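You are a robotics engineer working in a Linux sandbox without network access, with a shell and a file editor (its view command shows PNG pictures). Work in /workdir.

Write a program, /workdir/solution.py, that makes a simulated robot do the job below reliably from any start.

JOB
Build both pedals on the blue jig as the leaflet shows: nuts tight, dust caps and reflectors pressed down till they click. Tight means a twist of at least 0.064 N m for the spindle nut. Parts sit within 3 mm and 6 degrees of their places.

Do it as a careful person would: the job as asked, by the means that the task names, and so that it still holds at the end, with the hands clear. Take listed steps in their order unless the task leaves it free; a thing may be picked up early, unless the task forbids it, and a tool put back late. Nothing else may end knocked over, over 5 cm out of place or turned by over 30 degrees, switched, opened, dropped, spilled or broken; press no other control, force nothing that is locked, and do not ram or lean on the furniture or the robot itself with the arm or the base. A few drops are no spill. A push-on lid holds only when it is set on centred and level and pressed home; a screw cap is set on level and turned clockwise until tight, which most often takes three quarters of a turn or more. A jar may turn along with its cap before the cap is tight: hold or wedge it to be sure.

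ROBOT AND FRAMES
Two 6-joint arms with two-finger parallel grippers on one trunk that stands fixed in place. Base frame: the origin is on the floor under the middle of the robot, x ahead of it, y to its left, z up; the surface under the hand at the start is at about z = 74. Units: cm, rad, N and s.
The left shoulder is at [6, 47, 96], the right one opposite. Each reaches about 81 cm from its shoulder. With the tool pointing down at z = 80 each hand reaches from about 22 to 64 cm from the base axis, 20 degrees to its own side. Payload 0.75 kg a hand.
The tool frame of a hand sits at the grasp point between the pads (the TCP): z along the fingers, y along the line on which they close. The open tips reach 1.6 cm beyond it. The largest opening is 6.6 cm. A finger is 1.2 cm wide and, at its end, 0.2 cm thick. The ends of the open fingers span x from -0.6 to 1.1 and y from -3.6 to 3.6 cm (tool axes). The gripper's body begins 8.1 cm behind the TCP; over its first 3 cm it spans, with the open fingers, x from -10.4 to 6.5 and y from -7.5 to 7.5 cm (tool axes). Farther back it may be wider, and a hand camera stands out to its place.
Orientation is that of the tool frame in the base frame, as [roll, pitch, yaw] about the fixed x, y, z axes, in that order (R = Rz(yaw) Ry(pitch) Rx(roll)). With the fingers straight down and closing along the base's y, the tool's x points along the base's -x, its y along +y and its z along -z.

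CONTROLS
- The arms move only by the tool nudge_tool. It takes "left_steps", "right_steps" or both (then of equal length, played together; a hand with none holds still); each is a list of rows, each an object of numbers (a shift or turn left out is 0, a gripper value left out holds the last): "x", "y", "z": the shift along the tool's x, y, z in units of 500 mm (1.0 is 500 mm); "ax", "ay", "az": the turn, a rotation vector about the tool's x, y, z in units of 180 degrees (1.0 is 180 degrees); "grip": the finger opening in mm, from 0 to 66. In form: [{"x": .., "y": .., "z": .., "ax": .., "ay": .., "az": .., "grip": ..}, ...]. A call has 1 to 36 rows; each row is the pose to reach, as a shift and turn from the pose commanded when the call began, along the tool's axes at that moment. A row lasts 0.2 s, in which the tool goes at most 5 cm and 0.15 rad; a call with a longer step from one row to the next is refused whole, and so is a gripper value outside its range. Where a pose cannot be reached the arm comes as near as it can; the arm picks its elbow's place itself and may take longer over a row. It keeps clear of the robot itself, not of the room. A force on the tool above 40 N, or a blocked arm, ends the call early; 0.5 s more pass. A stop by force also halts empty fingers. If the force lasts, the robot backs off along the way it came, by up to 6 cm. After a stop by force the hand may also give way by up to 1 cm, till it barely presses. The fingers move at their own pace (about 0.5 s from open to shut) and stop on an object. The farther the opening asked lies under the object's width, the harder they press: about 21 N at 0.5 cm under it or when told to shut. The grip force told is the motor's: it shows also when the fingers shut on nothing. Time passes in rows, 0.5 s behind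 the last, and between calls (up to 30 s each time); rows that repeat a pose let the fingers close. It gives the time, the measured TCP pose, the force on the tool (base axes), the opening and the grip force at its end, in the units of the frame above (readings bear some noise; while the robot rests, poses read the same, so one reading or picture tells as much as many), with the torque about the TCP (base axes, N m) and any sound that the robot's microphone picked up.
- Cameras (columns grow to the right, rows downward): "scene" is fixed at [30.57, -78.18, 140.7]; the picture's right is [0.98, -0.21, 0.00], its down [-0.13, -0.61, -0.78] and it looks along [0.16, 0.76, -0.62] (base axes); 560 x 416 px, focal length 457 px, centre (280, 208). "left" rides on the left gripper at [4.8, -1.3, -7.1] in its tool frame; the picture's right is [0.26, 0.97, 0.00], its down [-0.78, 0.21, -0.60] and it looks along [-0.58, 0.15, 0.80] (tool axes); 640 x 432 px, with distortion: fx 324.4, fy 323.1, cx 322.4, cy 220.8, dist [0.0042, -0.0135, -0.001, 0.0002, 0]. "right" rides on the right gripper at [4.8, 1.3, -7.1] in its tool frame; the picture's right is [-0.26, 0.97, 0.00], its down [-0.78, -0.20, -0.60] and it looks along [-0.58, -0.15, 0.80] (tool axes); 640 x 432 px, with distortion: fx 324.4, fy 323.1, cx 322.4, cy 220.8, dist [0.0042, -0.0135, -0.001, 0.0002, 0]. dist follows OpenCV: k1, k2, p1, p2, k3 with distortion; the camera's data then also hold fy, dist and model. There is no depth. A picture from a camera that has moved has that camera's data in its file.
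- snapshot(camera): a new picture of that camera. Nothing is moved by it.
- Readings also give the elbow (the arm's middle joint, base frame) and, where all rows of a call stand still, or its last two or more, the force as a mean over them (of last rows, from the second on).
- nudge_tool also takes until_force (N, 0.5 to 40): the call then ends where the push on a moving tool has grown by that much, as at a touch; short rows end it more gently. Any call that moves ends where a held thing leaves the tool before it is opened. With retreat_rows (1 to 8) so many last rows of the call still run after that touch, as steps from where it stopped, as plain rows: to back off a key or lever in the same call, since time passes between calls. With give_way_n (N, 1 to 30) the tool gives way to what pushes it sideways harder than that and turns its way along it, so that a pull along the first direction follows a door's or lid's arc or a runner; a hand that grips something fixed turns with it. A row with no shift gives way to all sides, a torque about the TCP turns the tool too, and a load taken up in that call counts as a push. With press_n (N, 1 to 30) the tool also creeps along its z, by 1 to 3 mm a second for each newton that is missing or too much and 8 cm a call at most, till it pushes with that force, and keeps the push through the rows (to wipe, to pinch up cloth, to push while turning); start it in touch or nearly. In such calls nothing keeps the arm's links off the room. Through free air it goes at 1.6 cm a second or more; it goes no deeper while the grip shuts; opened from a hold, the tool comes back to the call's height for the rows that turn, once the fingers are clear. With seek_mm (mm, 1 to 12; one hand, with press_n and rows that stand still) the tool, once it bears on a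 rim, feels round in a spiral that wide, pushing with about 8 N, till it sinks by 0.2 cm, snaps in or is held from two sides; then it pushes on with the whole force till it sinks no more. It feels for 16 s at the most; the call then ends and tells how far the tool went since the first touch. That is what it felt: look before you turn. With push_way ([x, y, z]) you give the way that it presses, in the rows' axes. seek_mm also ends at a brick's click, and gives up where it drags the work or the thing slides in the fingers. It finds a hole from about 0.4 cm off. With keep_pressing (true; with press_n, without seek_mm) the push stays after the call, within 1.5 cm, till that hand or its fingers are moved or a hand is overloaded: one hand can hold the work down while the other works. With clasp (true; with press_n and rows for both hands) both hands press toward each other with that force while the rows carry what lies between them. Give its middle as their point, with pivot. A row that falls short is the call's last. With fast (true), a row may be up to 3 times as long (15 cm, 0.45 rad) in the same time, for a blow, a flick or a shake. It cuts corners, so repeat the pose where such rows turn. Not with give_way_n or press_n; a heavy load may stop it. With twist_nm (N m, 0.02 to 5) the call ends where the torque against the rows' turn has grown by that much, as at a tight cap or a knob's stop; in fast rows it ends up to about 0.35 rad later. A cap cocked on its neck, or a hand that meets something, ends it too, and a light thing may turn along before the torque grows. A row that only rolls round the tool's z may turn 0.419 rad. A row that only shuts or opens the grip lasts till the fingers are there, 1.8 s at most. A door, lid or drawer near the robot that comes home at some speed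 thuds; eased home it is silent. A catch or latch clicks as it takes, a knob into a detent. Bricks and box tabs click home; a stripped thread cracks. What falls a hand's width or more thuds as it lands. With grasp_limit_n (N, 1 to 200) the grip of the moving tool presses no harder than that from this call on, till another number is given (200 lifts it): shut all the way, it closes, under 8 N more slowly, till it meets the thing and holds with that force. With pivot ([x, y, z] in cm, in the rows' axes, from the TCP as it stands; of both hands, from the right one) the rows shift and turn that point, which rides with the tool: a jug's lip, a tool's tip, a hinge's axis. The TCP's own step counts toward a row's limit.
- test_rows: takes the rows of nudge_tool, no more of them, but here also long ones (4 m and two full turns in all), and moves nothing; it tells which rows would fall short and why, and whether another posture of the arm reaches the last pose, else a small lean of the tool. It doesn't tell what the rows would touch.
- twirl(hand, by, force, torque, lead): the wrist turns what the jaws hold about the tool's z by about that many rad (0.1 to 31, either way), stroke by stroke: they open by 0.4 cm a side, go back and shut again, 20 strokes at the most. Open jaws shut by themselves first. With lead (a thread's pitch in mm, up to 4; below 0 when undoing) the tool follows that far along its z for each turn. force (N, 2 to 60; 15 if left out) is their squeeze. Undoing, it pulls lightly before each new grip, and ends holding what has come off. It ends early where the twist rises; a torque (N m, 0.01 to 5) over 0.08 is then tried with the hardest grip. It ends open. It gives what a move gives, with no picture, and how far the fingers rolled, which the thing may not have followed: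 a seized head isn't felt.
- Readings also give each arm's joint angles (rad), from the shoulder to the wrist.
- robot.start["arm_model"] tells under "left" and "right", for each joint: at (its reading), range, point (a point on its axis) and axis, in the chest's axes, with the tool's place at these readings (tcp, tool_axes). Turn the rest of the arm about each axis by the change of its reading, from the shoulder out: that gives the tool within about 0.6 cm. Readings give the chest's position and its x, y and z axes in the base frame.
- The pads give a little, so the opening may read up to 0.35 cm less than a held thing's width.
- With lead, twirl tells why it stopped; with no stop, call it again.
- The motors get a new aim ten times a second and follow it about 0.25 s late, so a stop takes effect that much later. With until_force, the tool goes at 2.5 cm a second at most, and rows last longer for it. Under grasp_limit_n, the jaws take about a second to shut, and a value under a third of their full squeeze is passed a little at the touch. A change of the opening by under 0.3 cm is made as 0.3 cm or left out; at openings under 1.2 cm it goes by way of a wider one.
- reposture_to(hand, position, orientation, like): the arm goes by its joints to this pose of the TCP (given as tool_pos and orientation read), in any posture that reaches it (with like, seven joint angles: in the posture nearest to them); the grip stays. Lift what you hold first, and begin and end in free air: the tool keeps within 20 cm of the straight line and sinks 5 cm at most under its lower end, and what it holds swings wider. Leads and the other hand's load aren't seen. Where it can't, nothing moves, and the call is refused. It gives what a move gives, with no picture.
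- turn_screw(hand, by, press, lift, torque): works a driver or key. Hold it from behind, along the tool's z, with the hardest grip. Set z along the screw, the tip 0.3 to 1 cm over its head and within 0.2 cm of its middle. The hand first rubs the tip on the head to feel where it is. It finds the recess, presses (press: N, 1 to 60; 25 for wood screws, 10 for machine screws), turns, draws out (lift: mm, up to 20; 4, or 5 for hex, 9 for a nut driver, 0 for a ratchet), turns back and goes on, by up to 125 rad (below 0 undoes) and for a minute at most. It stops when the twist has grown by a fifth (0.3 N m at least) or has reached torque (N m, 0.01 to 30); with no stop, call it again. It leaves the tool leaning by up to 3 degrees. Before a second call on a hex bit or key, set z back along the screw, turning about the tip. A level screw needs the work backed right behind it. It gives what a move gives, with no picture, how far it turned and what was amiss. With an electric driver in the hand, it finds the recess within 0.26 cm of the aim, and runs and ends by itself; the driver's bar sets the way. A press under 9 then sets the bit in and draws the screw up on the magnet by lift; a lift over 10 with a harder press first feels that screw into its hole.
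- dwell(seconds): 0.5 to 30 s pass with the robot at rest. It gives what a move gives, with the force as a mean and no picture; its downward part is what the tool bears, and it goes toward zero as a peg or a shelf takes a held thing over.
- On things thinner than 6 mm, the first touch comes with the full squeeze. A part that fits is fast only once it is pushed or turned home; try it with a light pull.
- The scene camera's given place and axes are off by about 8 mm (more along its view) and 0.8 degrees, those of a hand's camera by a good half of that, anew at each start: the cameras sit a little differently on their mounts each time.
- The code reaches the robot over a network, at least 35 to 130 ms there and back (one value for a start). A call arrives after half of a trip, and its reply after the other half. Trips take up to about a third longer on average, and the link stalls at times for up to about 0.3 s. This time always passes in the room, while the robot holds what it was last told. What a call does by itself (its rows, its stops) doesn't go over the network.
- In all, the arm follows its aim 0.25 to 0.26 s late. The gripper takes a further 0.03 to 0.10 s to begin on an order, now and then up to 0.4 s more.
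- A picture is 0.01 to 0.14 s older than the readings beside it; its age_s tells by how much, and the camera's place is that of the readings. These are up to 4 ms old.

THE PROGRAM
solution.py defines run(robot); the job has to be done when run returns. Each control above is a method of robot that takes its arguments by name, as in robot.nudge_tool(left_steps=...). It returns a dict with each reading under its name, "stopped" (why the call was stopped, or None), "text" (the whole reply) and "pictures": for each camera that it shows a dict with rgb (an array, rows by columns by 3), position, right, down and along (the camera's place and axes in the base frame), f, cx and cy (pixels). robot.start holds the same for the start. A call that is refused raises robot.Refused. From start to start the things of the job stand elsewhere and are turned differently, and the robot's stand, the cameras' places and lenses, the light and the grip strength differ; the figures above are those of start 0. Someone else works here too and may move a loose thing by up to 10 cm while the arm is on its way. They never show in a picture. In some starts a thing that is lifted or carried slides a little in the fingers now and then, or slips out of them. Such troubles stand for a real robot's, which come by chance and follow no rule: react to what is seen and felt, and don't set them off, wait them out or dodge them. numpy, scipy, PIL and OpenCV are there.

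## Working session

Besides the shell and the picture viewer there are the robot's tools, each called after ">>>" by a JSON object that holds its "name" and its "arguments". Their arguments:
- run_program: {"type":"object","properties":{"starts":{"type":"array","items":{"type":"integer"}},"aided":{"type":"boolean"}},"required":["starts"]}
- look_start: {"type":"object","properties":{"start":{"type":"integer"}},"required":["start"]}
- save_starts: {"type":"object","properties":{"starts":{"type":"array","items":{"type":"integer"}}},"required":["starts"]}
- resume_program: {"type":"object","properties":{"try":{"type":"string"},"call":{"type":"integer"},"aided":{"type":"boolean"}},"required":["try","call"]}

Start 0 reads:
clock: 0.0
left_tool_pos: [34.37, 23.79, 100.87]
left_orientation: [3.133, -0.01, 3.138]
left_ft_force: [-0.3, 0.1, 0.3]
left_torque: [0.01, -0.03, -0.03]
left_finger_gap: 6.61
left_gripper_force: 0.0
left_joint angles: [0.686, 0.045, 0.0, 1.688, 0.0, 1.422, 0.682]
left_elbow: [11.7, 42.41, 125.7]
right_tool_pos: [26.87, -10.37, 106.72]
right_orientation: [-3.129, -0.01, -3.138]
right_ft_force: [0.1, 0.7, 0.3]
right_torque: [-0.02, 0.0, 0.0]
right_finger_gap: 6.61
right_gripper_force: 0.2
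right_joint angles: [1.051, 0.23, 0.0, 1.246, 0.003, 1.682, 1.047]
right_elbow: [12.29, -36.01, 123.91]
chest position: [-0.0, -0.0, 96.0]
chest axes: [[1.0, -0.0002, 0.0], [0.0002, 1.0, 0.0], [0.0, 0.0, 1.0]]
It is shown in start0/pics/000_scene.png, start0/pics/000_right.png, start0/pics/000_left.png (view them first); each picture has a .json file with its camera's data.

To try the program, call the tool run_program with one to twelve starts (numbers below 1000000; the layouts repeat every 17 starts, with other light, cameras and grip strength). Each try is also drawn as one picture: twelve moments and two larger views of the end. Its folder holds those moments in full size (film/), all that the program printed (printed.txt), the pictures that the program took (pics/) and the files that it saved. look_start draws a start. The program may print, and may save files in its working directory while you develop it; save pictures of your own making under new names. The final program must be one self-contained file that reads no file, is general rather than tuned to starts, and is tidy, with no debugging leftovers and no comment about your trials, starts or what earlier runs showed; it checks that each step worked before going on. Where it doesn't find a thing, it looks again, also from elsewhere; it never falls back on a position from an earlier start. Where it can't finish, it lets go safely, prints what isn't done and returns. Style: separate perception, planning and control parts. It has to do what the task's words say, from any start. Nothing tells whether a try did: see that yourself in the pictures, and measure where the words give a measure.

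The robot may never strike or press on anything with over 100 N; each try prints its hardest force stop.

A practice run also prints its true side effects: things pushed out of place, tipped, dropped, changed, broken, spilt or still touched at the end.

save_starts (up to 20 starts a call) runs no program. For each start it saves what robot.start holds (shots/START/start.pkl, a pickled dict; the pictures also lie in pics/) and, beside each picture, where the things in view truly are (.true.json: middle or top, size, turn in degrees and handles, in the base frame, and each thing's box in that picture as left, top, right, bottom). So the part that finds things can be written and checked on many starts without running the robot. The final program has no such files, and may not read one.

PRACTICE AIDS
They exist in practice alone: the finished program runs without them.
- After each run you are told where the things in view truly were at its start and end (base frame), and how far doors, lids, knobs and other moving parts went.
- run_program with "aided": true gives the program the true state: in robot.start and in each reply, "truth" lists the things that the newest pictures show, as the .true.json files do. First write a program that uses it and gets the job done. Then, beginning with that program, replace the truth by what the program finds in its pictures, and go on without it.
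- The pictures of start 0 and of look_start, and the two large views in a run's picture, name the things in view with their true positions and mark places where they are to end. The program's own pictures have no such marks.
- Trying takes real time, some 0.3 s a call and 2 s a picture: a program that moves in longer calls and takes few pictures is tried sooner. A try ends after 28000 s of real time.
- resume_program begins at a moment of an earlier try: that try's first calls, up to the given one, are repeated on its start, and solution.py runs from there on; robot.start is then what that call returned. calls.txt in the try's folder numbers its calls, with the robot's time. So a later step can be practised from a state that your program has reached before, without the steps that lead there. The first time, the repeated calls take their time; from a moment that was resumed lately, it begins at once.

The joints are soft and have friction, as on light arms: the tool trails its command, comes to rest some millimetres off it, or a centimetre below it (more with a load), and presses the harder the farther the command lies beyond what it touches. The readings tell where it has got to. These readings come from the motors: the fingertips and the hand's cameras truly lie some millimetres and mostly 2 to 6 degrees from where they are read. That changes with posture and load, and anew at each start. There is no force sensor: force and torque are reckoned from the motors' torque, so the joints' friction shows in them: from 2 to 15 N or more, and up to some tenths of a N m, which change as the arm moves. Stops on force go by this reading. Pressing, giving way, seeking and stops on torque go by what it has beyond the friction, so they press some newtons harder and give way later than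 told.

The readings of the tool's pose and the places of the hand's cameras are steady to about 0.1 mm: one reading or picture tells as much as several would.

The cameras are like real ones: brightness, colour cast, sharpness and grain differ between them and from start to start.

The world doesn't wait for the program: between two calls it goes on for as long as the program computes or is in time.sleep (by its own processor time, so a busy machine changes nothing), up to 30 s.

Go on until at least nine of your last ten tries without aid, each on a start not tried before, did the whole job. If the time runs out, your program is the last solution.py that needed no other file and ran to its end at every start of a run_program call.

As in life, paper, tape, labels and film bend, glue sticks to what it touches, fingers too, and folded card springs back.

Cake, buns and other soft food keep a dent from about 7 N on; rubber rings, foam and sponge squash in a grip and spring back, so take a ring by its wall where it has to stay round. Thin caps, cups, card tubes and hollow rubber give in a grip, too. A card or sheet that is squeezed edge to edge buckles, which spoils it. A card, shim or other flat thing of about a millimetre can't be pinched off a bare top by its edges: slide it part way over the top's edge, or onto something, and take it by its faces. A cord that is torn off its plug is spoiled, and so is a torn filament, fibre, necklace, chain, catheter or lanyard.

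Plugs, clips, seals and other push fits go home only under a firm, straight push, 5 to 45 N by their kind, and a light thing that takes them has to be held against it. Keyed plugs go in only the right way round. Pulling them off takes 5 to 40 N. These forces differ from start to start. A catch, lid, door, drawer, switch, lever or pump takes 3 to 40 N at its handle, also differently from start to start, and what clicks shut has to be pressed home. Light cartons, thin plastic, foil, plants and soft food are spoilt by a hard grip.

```bash
cd /workdir; ls -laR . | head -50; for f in start0/pics/*.json; do echo $f; cat $f; echo; done; nproc; free -g; python3 -V; pip list 2>/dev/null
```

```text
.:
total 16
drwxr-xr-x  4 agent agent 4096 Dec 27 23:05 .
drwxr-xr-x 22 root  root  4096 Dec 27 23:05 ..
drwxr-xr-x  2 agent agent 4096 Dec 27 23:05 pics
drwxr-xr-x  3 agent agent 4096 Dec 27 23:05 start0

./pics:
total 8
drwxr-xr-x 2 agent agent 4096 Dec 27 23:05 .
drwxr-xr-x 4 agent agent 4096 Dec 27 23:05 ..

./start0:
total 12
drwxr-xr-x 3 agent agent 4096 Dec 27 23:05 .
drwxr-xr-x 4 agent agent 4096 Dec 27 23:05 ..
drwxr-xr-x 2 agent agent 4096 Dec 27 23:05 pics

./start0/pics:
total 1020
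drwxr-xr-x 2 agent agent   4096 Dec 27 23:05 .
drwxr-xr-x 3 agent agent   4096 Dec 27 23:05 ..
-rw-r--r-- 1 agent agent    273 Jan  1  1970 000_left.json
-rw-r--r-- 1 agent agent 372080 Jan  1  1970 000_left.png
-rw-r--r-- 1 agent agent    275 Jan  1  1970 000_right.json
-rw-r--r-- 1 agent agent 282812 Jan  1  1970 000_right.png
-rw-r--r-- 1 agent agent    195 Jan  1  1970 000_scene.json
-rw-r--r-- 1 agent agent 361557 Jan  1  1970 000_scene.png
start0/pics/000_left.json
{"position": [29.52, 22.5, 107.97], "right": [-0.2531, 0.9674, 0.0108], "down": [0.7819, 0.1979, 0.5912], "along": [0.5698, 0.1582, -0.8064], "f": 324.4, "cx": 322.4, "cy": 220.8, "fy": 323.1, "dist": [0.0042, -0.0135, -0.001, 0.0002, 0], "model": "radial", "age_s": 0.045}
start0/pics/000_right.json
{"position": [22.18, -8.99, 113.75], "right": [0.2515, 0.9677, -0.0152], "down": [0.7823, -0.194, 0.5919], "along": [0.5699, -0.1607, -0.8059], "f": 324.4, "cx": 322.4, "cy": 220.8, "fy": 323.1, "dist": [0.0042, -0.0135, -0.001, 0.0002, 0], "model": "radial", "age_s": 0.023}
start0/pics/000_scene.json
{"position": [30.57, -78.18, 140.7], "right": [0.9787, -0.2054, 0.0], "down": [-0.1284, -0.6116, -0.7807], "along": [0.1603, 0.764, -0.6249], "f": 457.3, "cx": 280.0, "cy": 208.0, "age_s": 0.091}
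2
               total        used        free      shared  buff/cache   available
Mem:               3           0           3           0           0           3
Swap:              0           0           0
Python 3.13.15
```

View /workdir/start0/pics/000_scene.png

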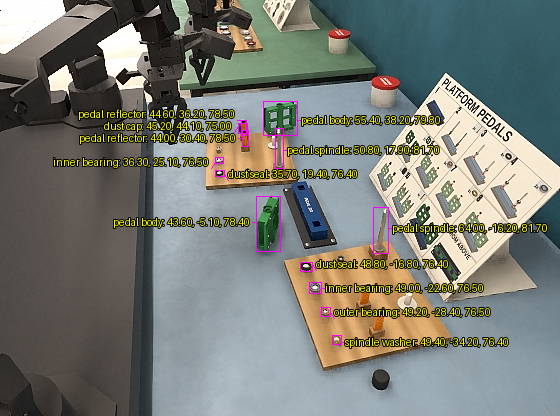

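View /workdir/start0/pics/000_right.png

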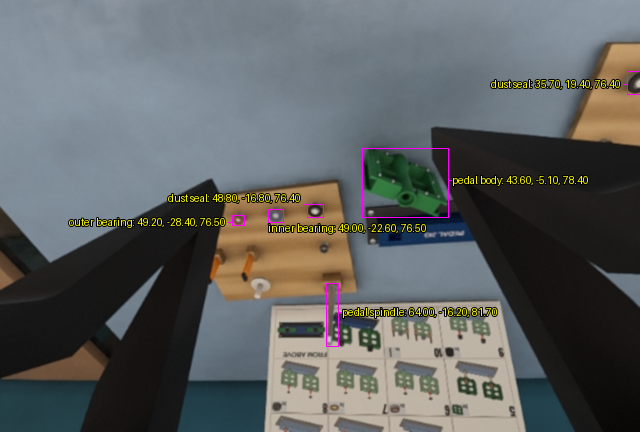

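View /workdir/start0/pics/000_left.png

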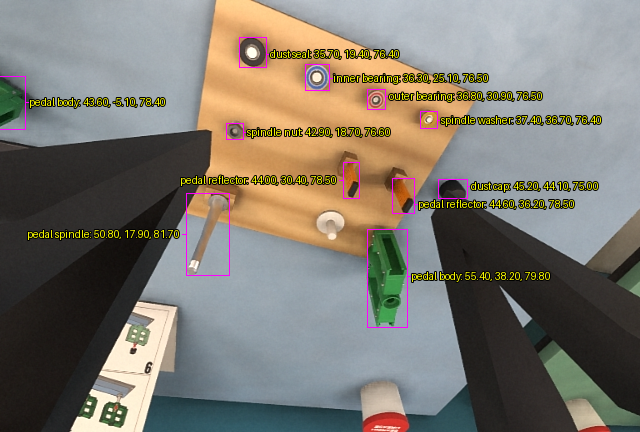

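>>> {"name": "save_starts", "arguments": {"starts": [0,1,2,3,4,5,6,7,8,9,10,11,12,13,14,15,16]}}

```text
shots/0: start.pkl, pics/000_scene.true.json, pics/000_right.true.json, pics/000_left.true.json
shots/1: start.pkl, pics/000_scene.true.json, pics/000_right.true.json, pics/000_left.true.json
shots/2: start.pkl, pics/000_scene.true.json, pics/000_right.true.json, pics/000_left.true.json
shots/3: start.pkl, pics/000_scene.true.json, pics/000_right.true.json, pics/000_left.true.json
shots/4: start.pkl, pics/000_scene.true.json, pics/000_right.true.json, pics/000_left.true.json
shots/5: start.pkl, pics/000_scene.true.json, pics/000_right.true.json, pics/000_left.true.json
shots/6: start.pkl, pics/000_scene.true.json, pics/000_right.true.json, pics/000_left.true.json
shots/7: start.pkl, pics/000_scene.true.json, pics/000_right.true.json, pics/000_left.true.json
shots/8: start.pkl, pics/000_scene.true.json, pics/000_right.true.json, pics/000_left.true.json
shots/9: start.pkl, pics/000_scene.true.json, pics/000_right.true.json, pics/000_left.true.json
shots/10: start.pkl, pics/000_scene.true.json, pics/000_right.true.json, pics/000_left.true.json
shots/11: start.pkl, pics/000_scene.true.json, pics/000_right.true.json, pics/000_left.true.json
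shots/12: start.pkl, pics/000_scene.true.json, pics/000_right.true.json, pics/000_left.true.json
shots/13: start.pkl, pics/000_scene.true.json, pics/000_right.true.json, pics/000_left.true.json
shots/14: start.pkl, pics/000_scene.true.json, pics/000_right.true.json, pics/000_left.true.json
shots/15: start.pkl, pics/000_scene.true.json, pics/000_right.true.json, pics/000_left.true.json
shots/16: start.pkl, pics/000_scene.true.json, pics/000_right.true.json, pics/000_left.true.json
```

```bash
cd /workdir; ls -R shots/0; for f in shots/0/pics/*.true.json; do echo $f; cat $f; echo; done; python3 -c "
import pickle
d=pickle.load(open('shots/0/start.pkl','rb'))
for k,v in d.items():
    if k=='pictures':
        for c,p in v.items(): print(c,{a:(b if a!='rgb' else b.shape) for a,b in p.items()})
    else: print(k,':',v)
"; python3 -c "
import numpy,scipy,cv2,PIL
print(numpy.__version__,scipy.__version__,cv2.__version__,PIL.__version__)"; python3 -c "import matplotlib" ; python3 -c "import torch"; python3 -c "import sklearn"; which gcc g++ cc
```

```text
shots/0:
pics
start.pkl

shots/0/pics:
000_left.json
000_left.png
000_left.true.json
000_right.json
000_right.png
000_right.true.json
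000_scene.json
000_scene.png
000_scene.true.json
shots/0/pics/000_left.true.json
{"time_s": 0.0, "things": [{"name": "pedal spindle", "centre": [50.8, 17.9, 81.7], "size": [2.1, 2.1, 12.6], "yaw": -96.0, "tilt": 0, "foot_top_z": [75.4, 88.0], "box": [186, 193, 229, 275]}, {"name": "dust seal", "centre": [35.7, 19.4, 76.4], "size": [2.2, 2.1, 0.3], "yaw": -96.0, "tilt": 0, "foot_top_z": [76.3, 76.6], "box": [239, 37, 266, 67]}, {"name": "inner bearing", "centre": [36.3, 25.1, 76.5], "size": [2.1, 2.0, 0.5], "yaw": -96.0, "tilt": 0, "foot_top_z": [76.3, 76.8], "box": [305, 64, 329, 90]}, {"name": "pedal body", "centre": [55.4, 38.2, 79.8], "size": [9.5, 2.5, 8.8], "yaw": -166.0, "tilt": 0, "foot_top_z": [75.4, 84.2], "box": [367, 229, 407, 327]}, {"name": "outer bearing", "centre": [36.8, 30.9, 76.5], "size": [1.6, 1.5, 0.5], "yaw": -96.0, "tilt": 0, "foot_top_z": [76.3, 76.8], "box": [367, 89, 385, 109]}, {"name": "spindle washer", "centre": [37.4, 36.7, 76.4], "size": [1.6, 1.6, 0.2], "yaw": -96.0, "tilt": 0, "foot_top_z": [76.3, 76.5], "box": [420, 111, 437, 128]}, {"name": "pedal spindle", "centre": [64.0, -16.2, 81.7], "size": [2.1, 2.1, 12.6], "yaw": -88.0, "tilt": 0, "foot_top_z": [75.4, 88.0]}, {"name": "dust seal", "centre": [48.8, -16.8, 76.4], "size": [2.2, 2.1, 0.3], "yaw": -88.0, "tilt": 0, "foot_top_z": [76.3, 76.6]}, {"name": "inner bearing", "centre": [49.0, -22.6, 76.5], "size": [2.1, 2.0, 0.5], "yaw": -88.0, "tilt": 0, "foot_top_z": [76.3, 76.8]}, {"name": "pedal body", "centre": [43.6, -5.1, 78.4], "size": [9.5, 2.5, 8.8], "yaw": 61.0, "tilt": 0, "foot_top_z": [74.0, 82.8], "box": [-7, 76, 25, 129]}, {"name": "outer bearing", "centre": [49.2, -28.4, 76.5], "size": [1.6, 1.5, 0.5], "yaw": -88.0, "tilt": 0, "foot_top_z": [76.3, 76.8]}, {"name": "spindle washer",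 "centre": [49.4, -34.2, 76.4], "size": [1.6, 1.6, 0.2], "yaw": -88.0, "tilt": 0, "foot_top_z": [76.3, 76.5]}, {"name": "spindle nut", "centre": [42.9, 18.7, 76.6], "size": [1.3, 1.5, 0.6], "yaw": -96.0, "tilt": 0, "foot_top_z": [76.3, 76.9], "box": [226, 123, 243, 139]}, {"name": "dust cap", "centre": [45.2, 44.1, 75.0], "size": [2.6, 2.6, 2.0], "yaw": 4.0, "tilt": 0, "foot_top_z": [74.0, 76.0], "box": [438, 179, 467, 198]}, {"name": "pedal reflector", "centre": [44.0, 30.4, 78.5], "size": [0.5, 1.4, 6.2], "yaw": -96.0, "tilt": 0, "foot_top_z": [75.4, 81.6], "box": [343, 162, 359, 198]}, {"name": "pedal reflector", "centre": [44.6, 36.2, 78.5], "size": [0.5, 1.4, 6.2], "yaw": -96.0, "tilt": 0, "foot_top_z": [75.4, 81.6], "box": [392, 178, 414, 213]}]}
shots/0/pics/000_right.true.json
{"time_s": 0.0, "things": [{"name": "pedal spindle", "centre": [50.8, 17.9, 81.7], "size": [2.1, 2.1, 12.6], "yaw": -96.0, "tilt": 0, "foot_top_z": [75.4, 88.0]}, {"name": "dust seal", "centre": [35.7, 19.4, 76.4], "size": [2.2, 2.1, 0.3], "yaw": -96.0, "tilt": 0, "foot_top_z": [76.3, 76.6], "box": [627, 71, 651, 94]}, {"name": "inner bearing", "centre": [36.3, 25.1, 76.5], "size": [2.1, 2.0, 0.5], "yaw": -96.0, "tilt": 0, "foot_top_z": [76.3, 76.8]}, {"name": "pedal body", "centre": [55.4, 38.2, 79.8], "size": [9.5, 2.5, 8.8], "yaw": -166.0, "tilt": 0, "foot_top_z": [75.4, 84.2]}, {"name": "outer bearing", "centre": [36.8, 30.9, 76.5], "size": [1.6, 1.5, 0.5], "yaw": -96.0, "tilt": 0, "foot_top_z": [76.3, 76.8]}, {"name": "spindle washer", "centre": [37.4, 36.7, 76.4], "size": [1.6, 1.6, 0.2], "yaw": -96.0, "tilt": 0, "foot_top_z": [76.3, 76.5]}, {"name": "pedal spindle", "centre": [64.0, -16.2, 81.7], "size": [2.1, 2.1, 12.6], "yaw": -88.0, "tilt": 0, "foot_top_z": [75.4, 88.0], "box": [326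, 283, 338, 346]}, {"name": "dust seal", "centre": [48.8, -16.8, 76.4], "size": [2.2, 2.1, 0.3], "yaw": -88.0, "tilt": 0, "foot_top_z": [76.3, 76.6], "box": [307, 204, 323, 217]}, {"name": "inner bearing", "centre": [49.0, -22.6, 76.5], "size": [2.1, 2.0, 0.5], "yaw": -88.0, "tilt": 0, "foot_top_z": [76.3, 76.8], "box": [268, 209, 283, 222]}, {"name": "pedal body", "centre": [43.6, -5.1, 78.4], "size": [9.5, 2.5, 8.8], "yaw": 61.0, "tilt": 0, "foot_top_z": [74.0, 82.8], "box": [362, 148, 448, 217]}, {"name": "outer bearing", "centre": [49.2, -28.4, 76.5], "size": [1.6, 1.5, 0.5], "yaw": -88.0, "tilt": 0, "foot_top_z": [76.3, 76.8], "box": [232, 215, 244, 225]}, {"name": "spindle washer", "centre": [49.4, -34.2, 76.4], "size": [1.6, 1.6, 0.2], "yaw": -88.0, "tilt": 0, "foot_top_z": [76.3, 76.5]}, {"name": "spindle nut", "centre": [42.9, 18.7, 76.6], "size": [1.3, 1.5, 0.6], "yaw": -96.0, "tilt": 0, "foot_top_z": [76.3, 76.9]}, {"name": "dust cap", "centre": [45.2, 44.1, 75.0], "size": [2.6, 2.6, 2.0], "yaw": 4.0, "tilt": 0, "foot_top_z": [74.0, 76.0]}, {"name": "pedal reflector", "centre": [44.0, 30.4, 78.5], "size": [0.5, 1.4, 6.2], "yaw": -96.0, "tilt": 0, "foot_top_z": [75.4, 81.6]}, {"name": "pedal reflector", "centre": [44.6, 36.2, 78.5], "size": [0.5, 1.4, 6.2], "yaw": -96.0, "tilt": 0, "foot_top_z": [75.4, 81.6]}]}
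shots/0/pics/000_scene.true.json
{"time_s": 0.0, "things": [{"name": "pedal spindle", "centre": [50.8, 17.9, 81.7], "size": [2.1, 2.1, 12.6], "yaw": -96.0, "tilt": 0, "foot_top_z": [75.4, 88.0], "box": [275, 128, 283, 168]}, {"name": "dust seal", "centre": [35.7, 19.4, 76.4], "size": [2.2, 2.1, 0.3], "yaw": -96.0, "tilt": 0, "foot_top_z": [76.3, 76.6], "box": [215, 170, 224, 176]}, {"name": "inner bearing", "centre": [36.3, 25.1, 76.5], "size": [2.1, 2.0, 0.5], "yaw": -96.0, "tilt": 0, "foot_top_z": [76.3, 76.8], "box": [215, 157, 223, 163]}, {"name": "pedal body", "centre": [55.4, 38.2, 79.8], "size": [9.5, 2.5, 8.8], "yaw": -166.0, "tilt": 0, "foot_top_z": [75.4, 84.2], "box": [263, 101, 297, 135]}, {"name": "outer bearing", "centre": [36.8, 30.9, 76.5], "size": [1.6, 1.5, 0.5], "yaw": -96.0, "tilt": 0, "foot_top_z": [76.3, 76.8]}, {"name": "spindle washer", "centre": [37.4, 36.7, 76.4], "size": [1.6, 1.6, 0.2], "yaw": -96.0, "tilt": 0, "foot_top_z": [76.3, 76.5]}, {"name": "pedal spindle", "centre": [64.0, -16.2, 81.7], "size": [2.1, 2.1, 12.6], "yaw": -88.0, "tilt": 0, "foot_top_z": [75.4, 88.0], "box": [373, 207, 388, 253]}, {"name": "dust seal", "centre": [48.8, -16.8, 76.4], "size": [2.2, 2.1, 0.3], "yaw": -88.0, "tilt": 0, "foot_top_z": [76.3, 76.6], "box": [300, 262, 312, 271]}, {"name": "inner bearing", "centre": [49.0, -22.6, 76.5], "size": [2.1, 2.0, 0.5], "yaw": -88.0, "tilt": 0, "foot_top_z": [76.3, 76.8], "box": [309, 282, 321, 293]}, {"name": "pedal body", "centre": [43.6, -5.1, 78.4], "size": [9.5, 2.5, 8.8], "yaw": 61.0, "tilt": 0, "foot_top_z": [74.0, 82.8], "box": [256, 196, 280, 251]}, {"name": "outer bearing", "centre": [49.2, -28.4, 76.5], "size": [1.6, 1.5, 0.5], "yaw": -88.0, "tilt": 0, "foot_top_z": [76.3, 76.8], "box": [321, 307, 330, 316]}, {"name":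 "spindle washer", "centre": [49.4, -34.2, 76.4], "size": [1.6, 1.6, 0.2], "yaw": -88.0, "tilt": 0, "foot_top_z": [76.3, 76.5], "box": [332, 335, 341, 344]}, {"name": "spindle nut", "centre": [42.9, 18.7, 76.6], "size": [1.3, 1.5, 0.6], "yaw": -96.0, "tilt": 0, "foot_top_z": [76.3, 76.9]}, {"name": "dust cap", "centre": [45.2, 44.1, 75.0], "size": [2.6, 2.6, 2.0], "yaw": 4.0, "tilt": 0, "foot_top_z": [74.0, 76.0], "box": [238, 123, 247, 133]}, {"name": "pedal reflector", "centre": [44.0, 30.4, 78.5], "size": [0.5, 1.4, 6.2], "yaw": -96.0, "tilt": 0, "foot_top_z": [75.4, 81.6], "box": [242, 130, 248, 146]}, {"name": "pedal reflector", "centre": [44.6, 36.2, 78.5], "size": [0.5, 1.4, 6.2], "yaw": -96.0, "tilt": 0, "foot_top_z": [75.4, 81.6], "box": [241, 120, 246, 135]}]}
stopped : None
text : clock: 0.0
left_tool_pos: [34.37, 23.79, 100.87]
left_orientation: [3.133, -0.01, 3.138]
left_ft_force: [-0.3, 0.1, 0.3]
left_torque: [0.01, -0.03, -0.03]
left_finger_gap: 6.61
left_gripper_force: 0.0
left_joint angles: [0.686, 0.045, 0.0, 1.688, 0.0, 1.422, 0.682]
left_elbow: [11.7, 42.41, 125.7]
right_tool_pos: [26.87, -10.37, 106.72]
right_orientation: [-3.129, -0.01, -3.138]
right_ft_force: [0.1, 0.7, 0.3]
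right_torque: [-0.02, 0.0, 0.0]
right_finger_gap: 6.61
right_gripper_force: 0.2
right_joint angles: [1.051, 0.23, 0.0, 1.246, 0.003, 1.682, 1.047]
right_elbow: [12.29, -36.01, 123.91]
chest position: [-0.0, -0.0, 96.0]
chest axes: [[1.0, -0.0002, 0.0], [0.0002, 1.0, 0.0], [0.0, 0.0, 1.0]]
clock : 0.0
left_tool_pos : [34.37, 23.79, 100.87]
left_orientation : [3.133, -0.01, 3.138]
left_ft_force : [-0.3, 0.1, 0.3]
left_torque : [0.01, -0.03, -0.03]
left_finger_gap : 6.61
left_gripper_force : 0.0
left_joint angles : [0.686, 0.045, 0.0, 1.688, 0.0, 1.422, 0.682]
left_elbow : [11.7, 42.41, 125.7]
right_tool_pos : [26.87, -10.37, 106.72]
right_orientation : [-3.129, -0.01, -3.138]
right_ft_force : [0.1, 0.7, 0.3]
right_torque : [-0.02, 0.0, 0.0]
right_finger_gap : 6.61
right_gripper_force : 0.2
right_joint angles : [1.051, 0.23, 0.0, 1.246, 0.003, 1.682, 1.047]
right_elbow : [12.29, -36.01, 123.91]
chest position : [-0.0, -0.0, 96.0]
chest axes : [[1.0, -0.0002, 0.0], [0.0002, 1.0, 0.0], [0.0, 0.0, 1.0]]
scene {'position': array([ 30.57, -78.18, 140.7 ]), 'right': array([ 0.9787, -0.2054,  0.    ]), 'down': array([-0.1284, -0.6116, -0.7807]), 'along': array([ 0.1603,  0.764 , -0.6249]), 'f': 457.3, 'cx': 280.0, 'cy': 208.0, 'age_s': 0.091, 'rgb': (416, 560, 3)}
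right {'position': array([ 22.18,  -8.99, 113.75]), 'right': array([ 0.2515,  0.9677, -0.0152]), 'down': array([ 0.7823, -0.194 ,  0.5919]), 'along': array([ 0.5699, -0.1607, -0.8059]), 'f': 324.4, 'cx': 322.4, 'cy': 220.8, 'fy': 323.1, 'dist': array([ 0.0042, -0.0135, -0.001 ,  0.0002,  0.    ]), 'model': 'radial', 'age_s': 0.023, 'rgb': (432, 640, 3)}
left {'position': array([ 29.52,  22.5 , 107.97]), 'right': array([-0.2531,  0.9674,  0.0108]), 'down': array([0.7819, 0.1979, 0.5912]), 'along': array([ 0.5698,  0.1582, -0.8064]), 'f': 324.4, 'cx': 322.4, 'cy': 220.8, 'fy': 323.1, 'dist': array([ 0.0042, -0.0135, -0.001 ,  0.0002,  0.    ]), 'model': 'radial', 'age_s': 0.045, 'rgb': (432, 640, 3)}
arm_model : {'left': {'at': [0.68609, 0.04538, 0.0, 1.68791, -0.00052, 1.42297, 0.6826], 'range': [[-3.05433, 3.05433], [-1.81514, 1.22173], [0.0, 0.0], [0.03491, 3.10669], [-3.05433, 3.05433], [-1.8326, 2.19911], [-3.05433, 3.05433]], 'point': [[6.0, 47.0, -4.8], [6.0, 47.0, 0.0], [6.0, 47.0, 0.0], [11.65, 42.37, 29.7], [26.93, 29.87, 26.46], [34.56, 23.61, 24.85], [34.45, 23.72, 14.37]], 'axis': [[0.0, 0.0, -1.0], [0.6335, 0.7737, 0.0], [0.0, 0.0, 0.0], [0.6335, 0.7737, 0.0], [-0.7635, 0.6252, 0.1617], [0.6336, 0.7737, 0.0005], [0.011, -0.0096, 0.9999]], 'slides': [False, False, False, False, False, False, False], 'tcp': [34.35, 23.81, 4.87], 'tool_axes': [[-0.9999, 0.0027, 0.0102], [0.0028, 1.0, 0.0096], [-0.0102, 0.0096, -0.9999]]}, 'right': {'at': [1.05156, 0.23003, 0.0, 1.24617, 0.00332, 1.68215, 1.0465], 'range': [[-3.05433, 3.05433], [-1.81514, 1.22173], [0.0, 0.0], [0.03491, 3.10669], [-3.05433, 3.05433], [-1.8326, 2.19911], [-3.05433, 3.05433]], 'point': [[6.0, -47.0, -4.81], [6.0, -47.0, 0.0], [6.0, -47.0, 0.0], [12.27, -36.03, 27.85], [22.15, -18.74, 29.74], [27.09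, -10.1, 30.69], [26.98, -10.23, 20.22]], 'axis': [[0.0, 0.0, 1.0], [-0.8682, 0.4962, 0.0], [0.0, 0.0, 0.0], [-0.8682, 0.4962, 0.0], [0.494, 0.8643, 0.0945], [-0.8683, 0.496, 0.0033], [-0.0111, -0.0129, -0.9999]], 'slides': [False, False, False, False, False, False, False], 'tcp': [26.88, -10.36, 10.72], 'tool_axes': [[-0.9999, -0.0045, 0.0104], [-0.0047, 0.9999, -0.0128], [-0.0104, -0.0128, -0.9999]]}}
2.3.5 1.16.1 4.12.0 12.3.0Traceback (most recent call last):
  File "<string>", line 1, in <module>
    import matplotlib
ModuleNotFoundError: No module named 'matplotlib'
Traceback (most recent call last):
  File "<string>", line 1, in <module>
    import torch
ModuleNotFoundError: No module named 'torch'
Traceback (most recent call last):
  File "<string>", line 1, in <module>
    import sklearn
ModuleNotFoundError: No module named 'sklearn'
which: no gcc in (/usr/local/sbin:/usr/local/bin:/usr/sbin:/usr/bin:/sbin:/bin)
which: no g++ in (/usr/local/sbin:/usr/local/bin:/usr/sbin:/usr/bin:/sbin:/bin)
which: no cc in (/usr/local/sbin:/usr/local/bin:/usr/sbin:/usr/bin:/sbin:/bin)
```

```bash
cd /workdir; mkdir -p tmp; python3 -c "
from PIL import Image
ims=[Image.open(f'shots/{i}/pics/000_scene.png') for i in range(17)]
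for k in range(3):
    W=Image.new('RGB',(560*3,416*2))
    for j,im in enumerate(ims[k*6:k*6+6]): W.paste(im,((j%3)*560,(j//3)*416))
    W.save(f'tmp/scenes{k}.png')
im=ims[0].crop((360,60,560,310)).resize((1000,1250),Image.LANCZOS); im.save('tmp/leaf.png')
"
```

```text
(no output)
```

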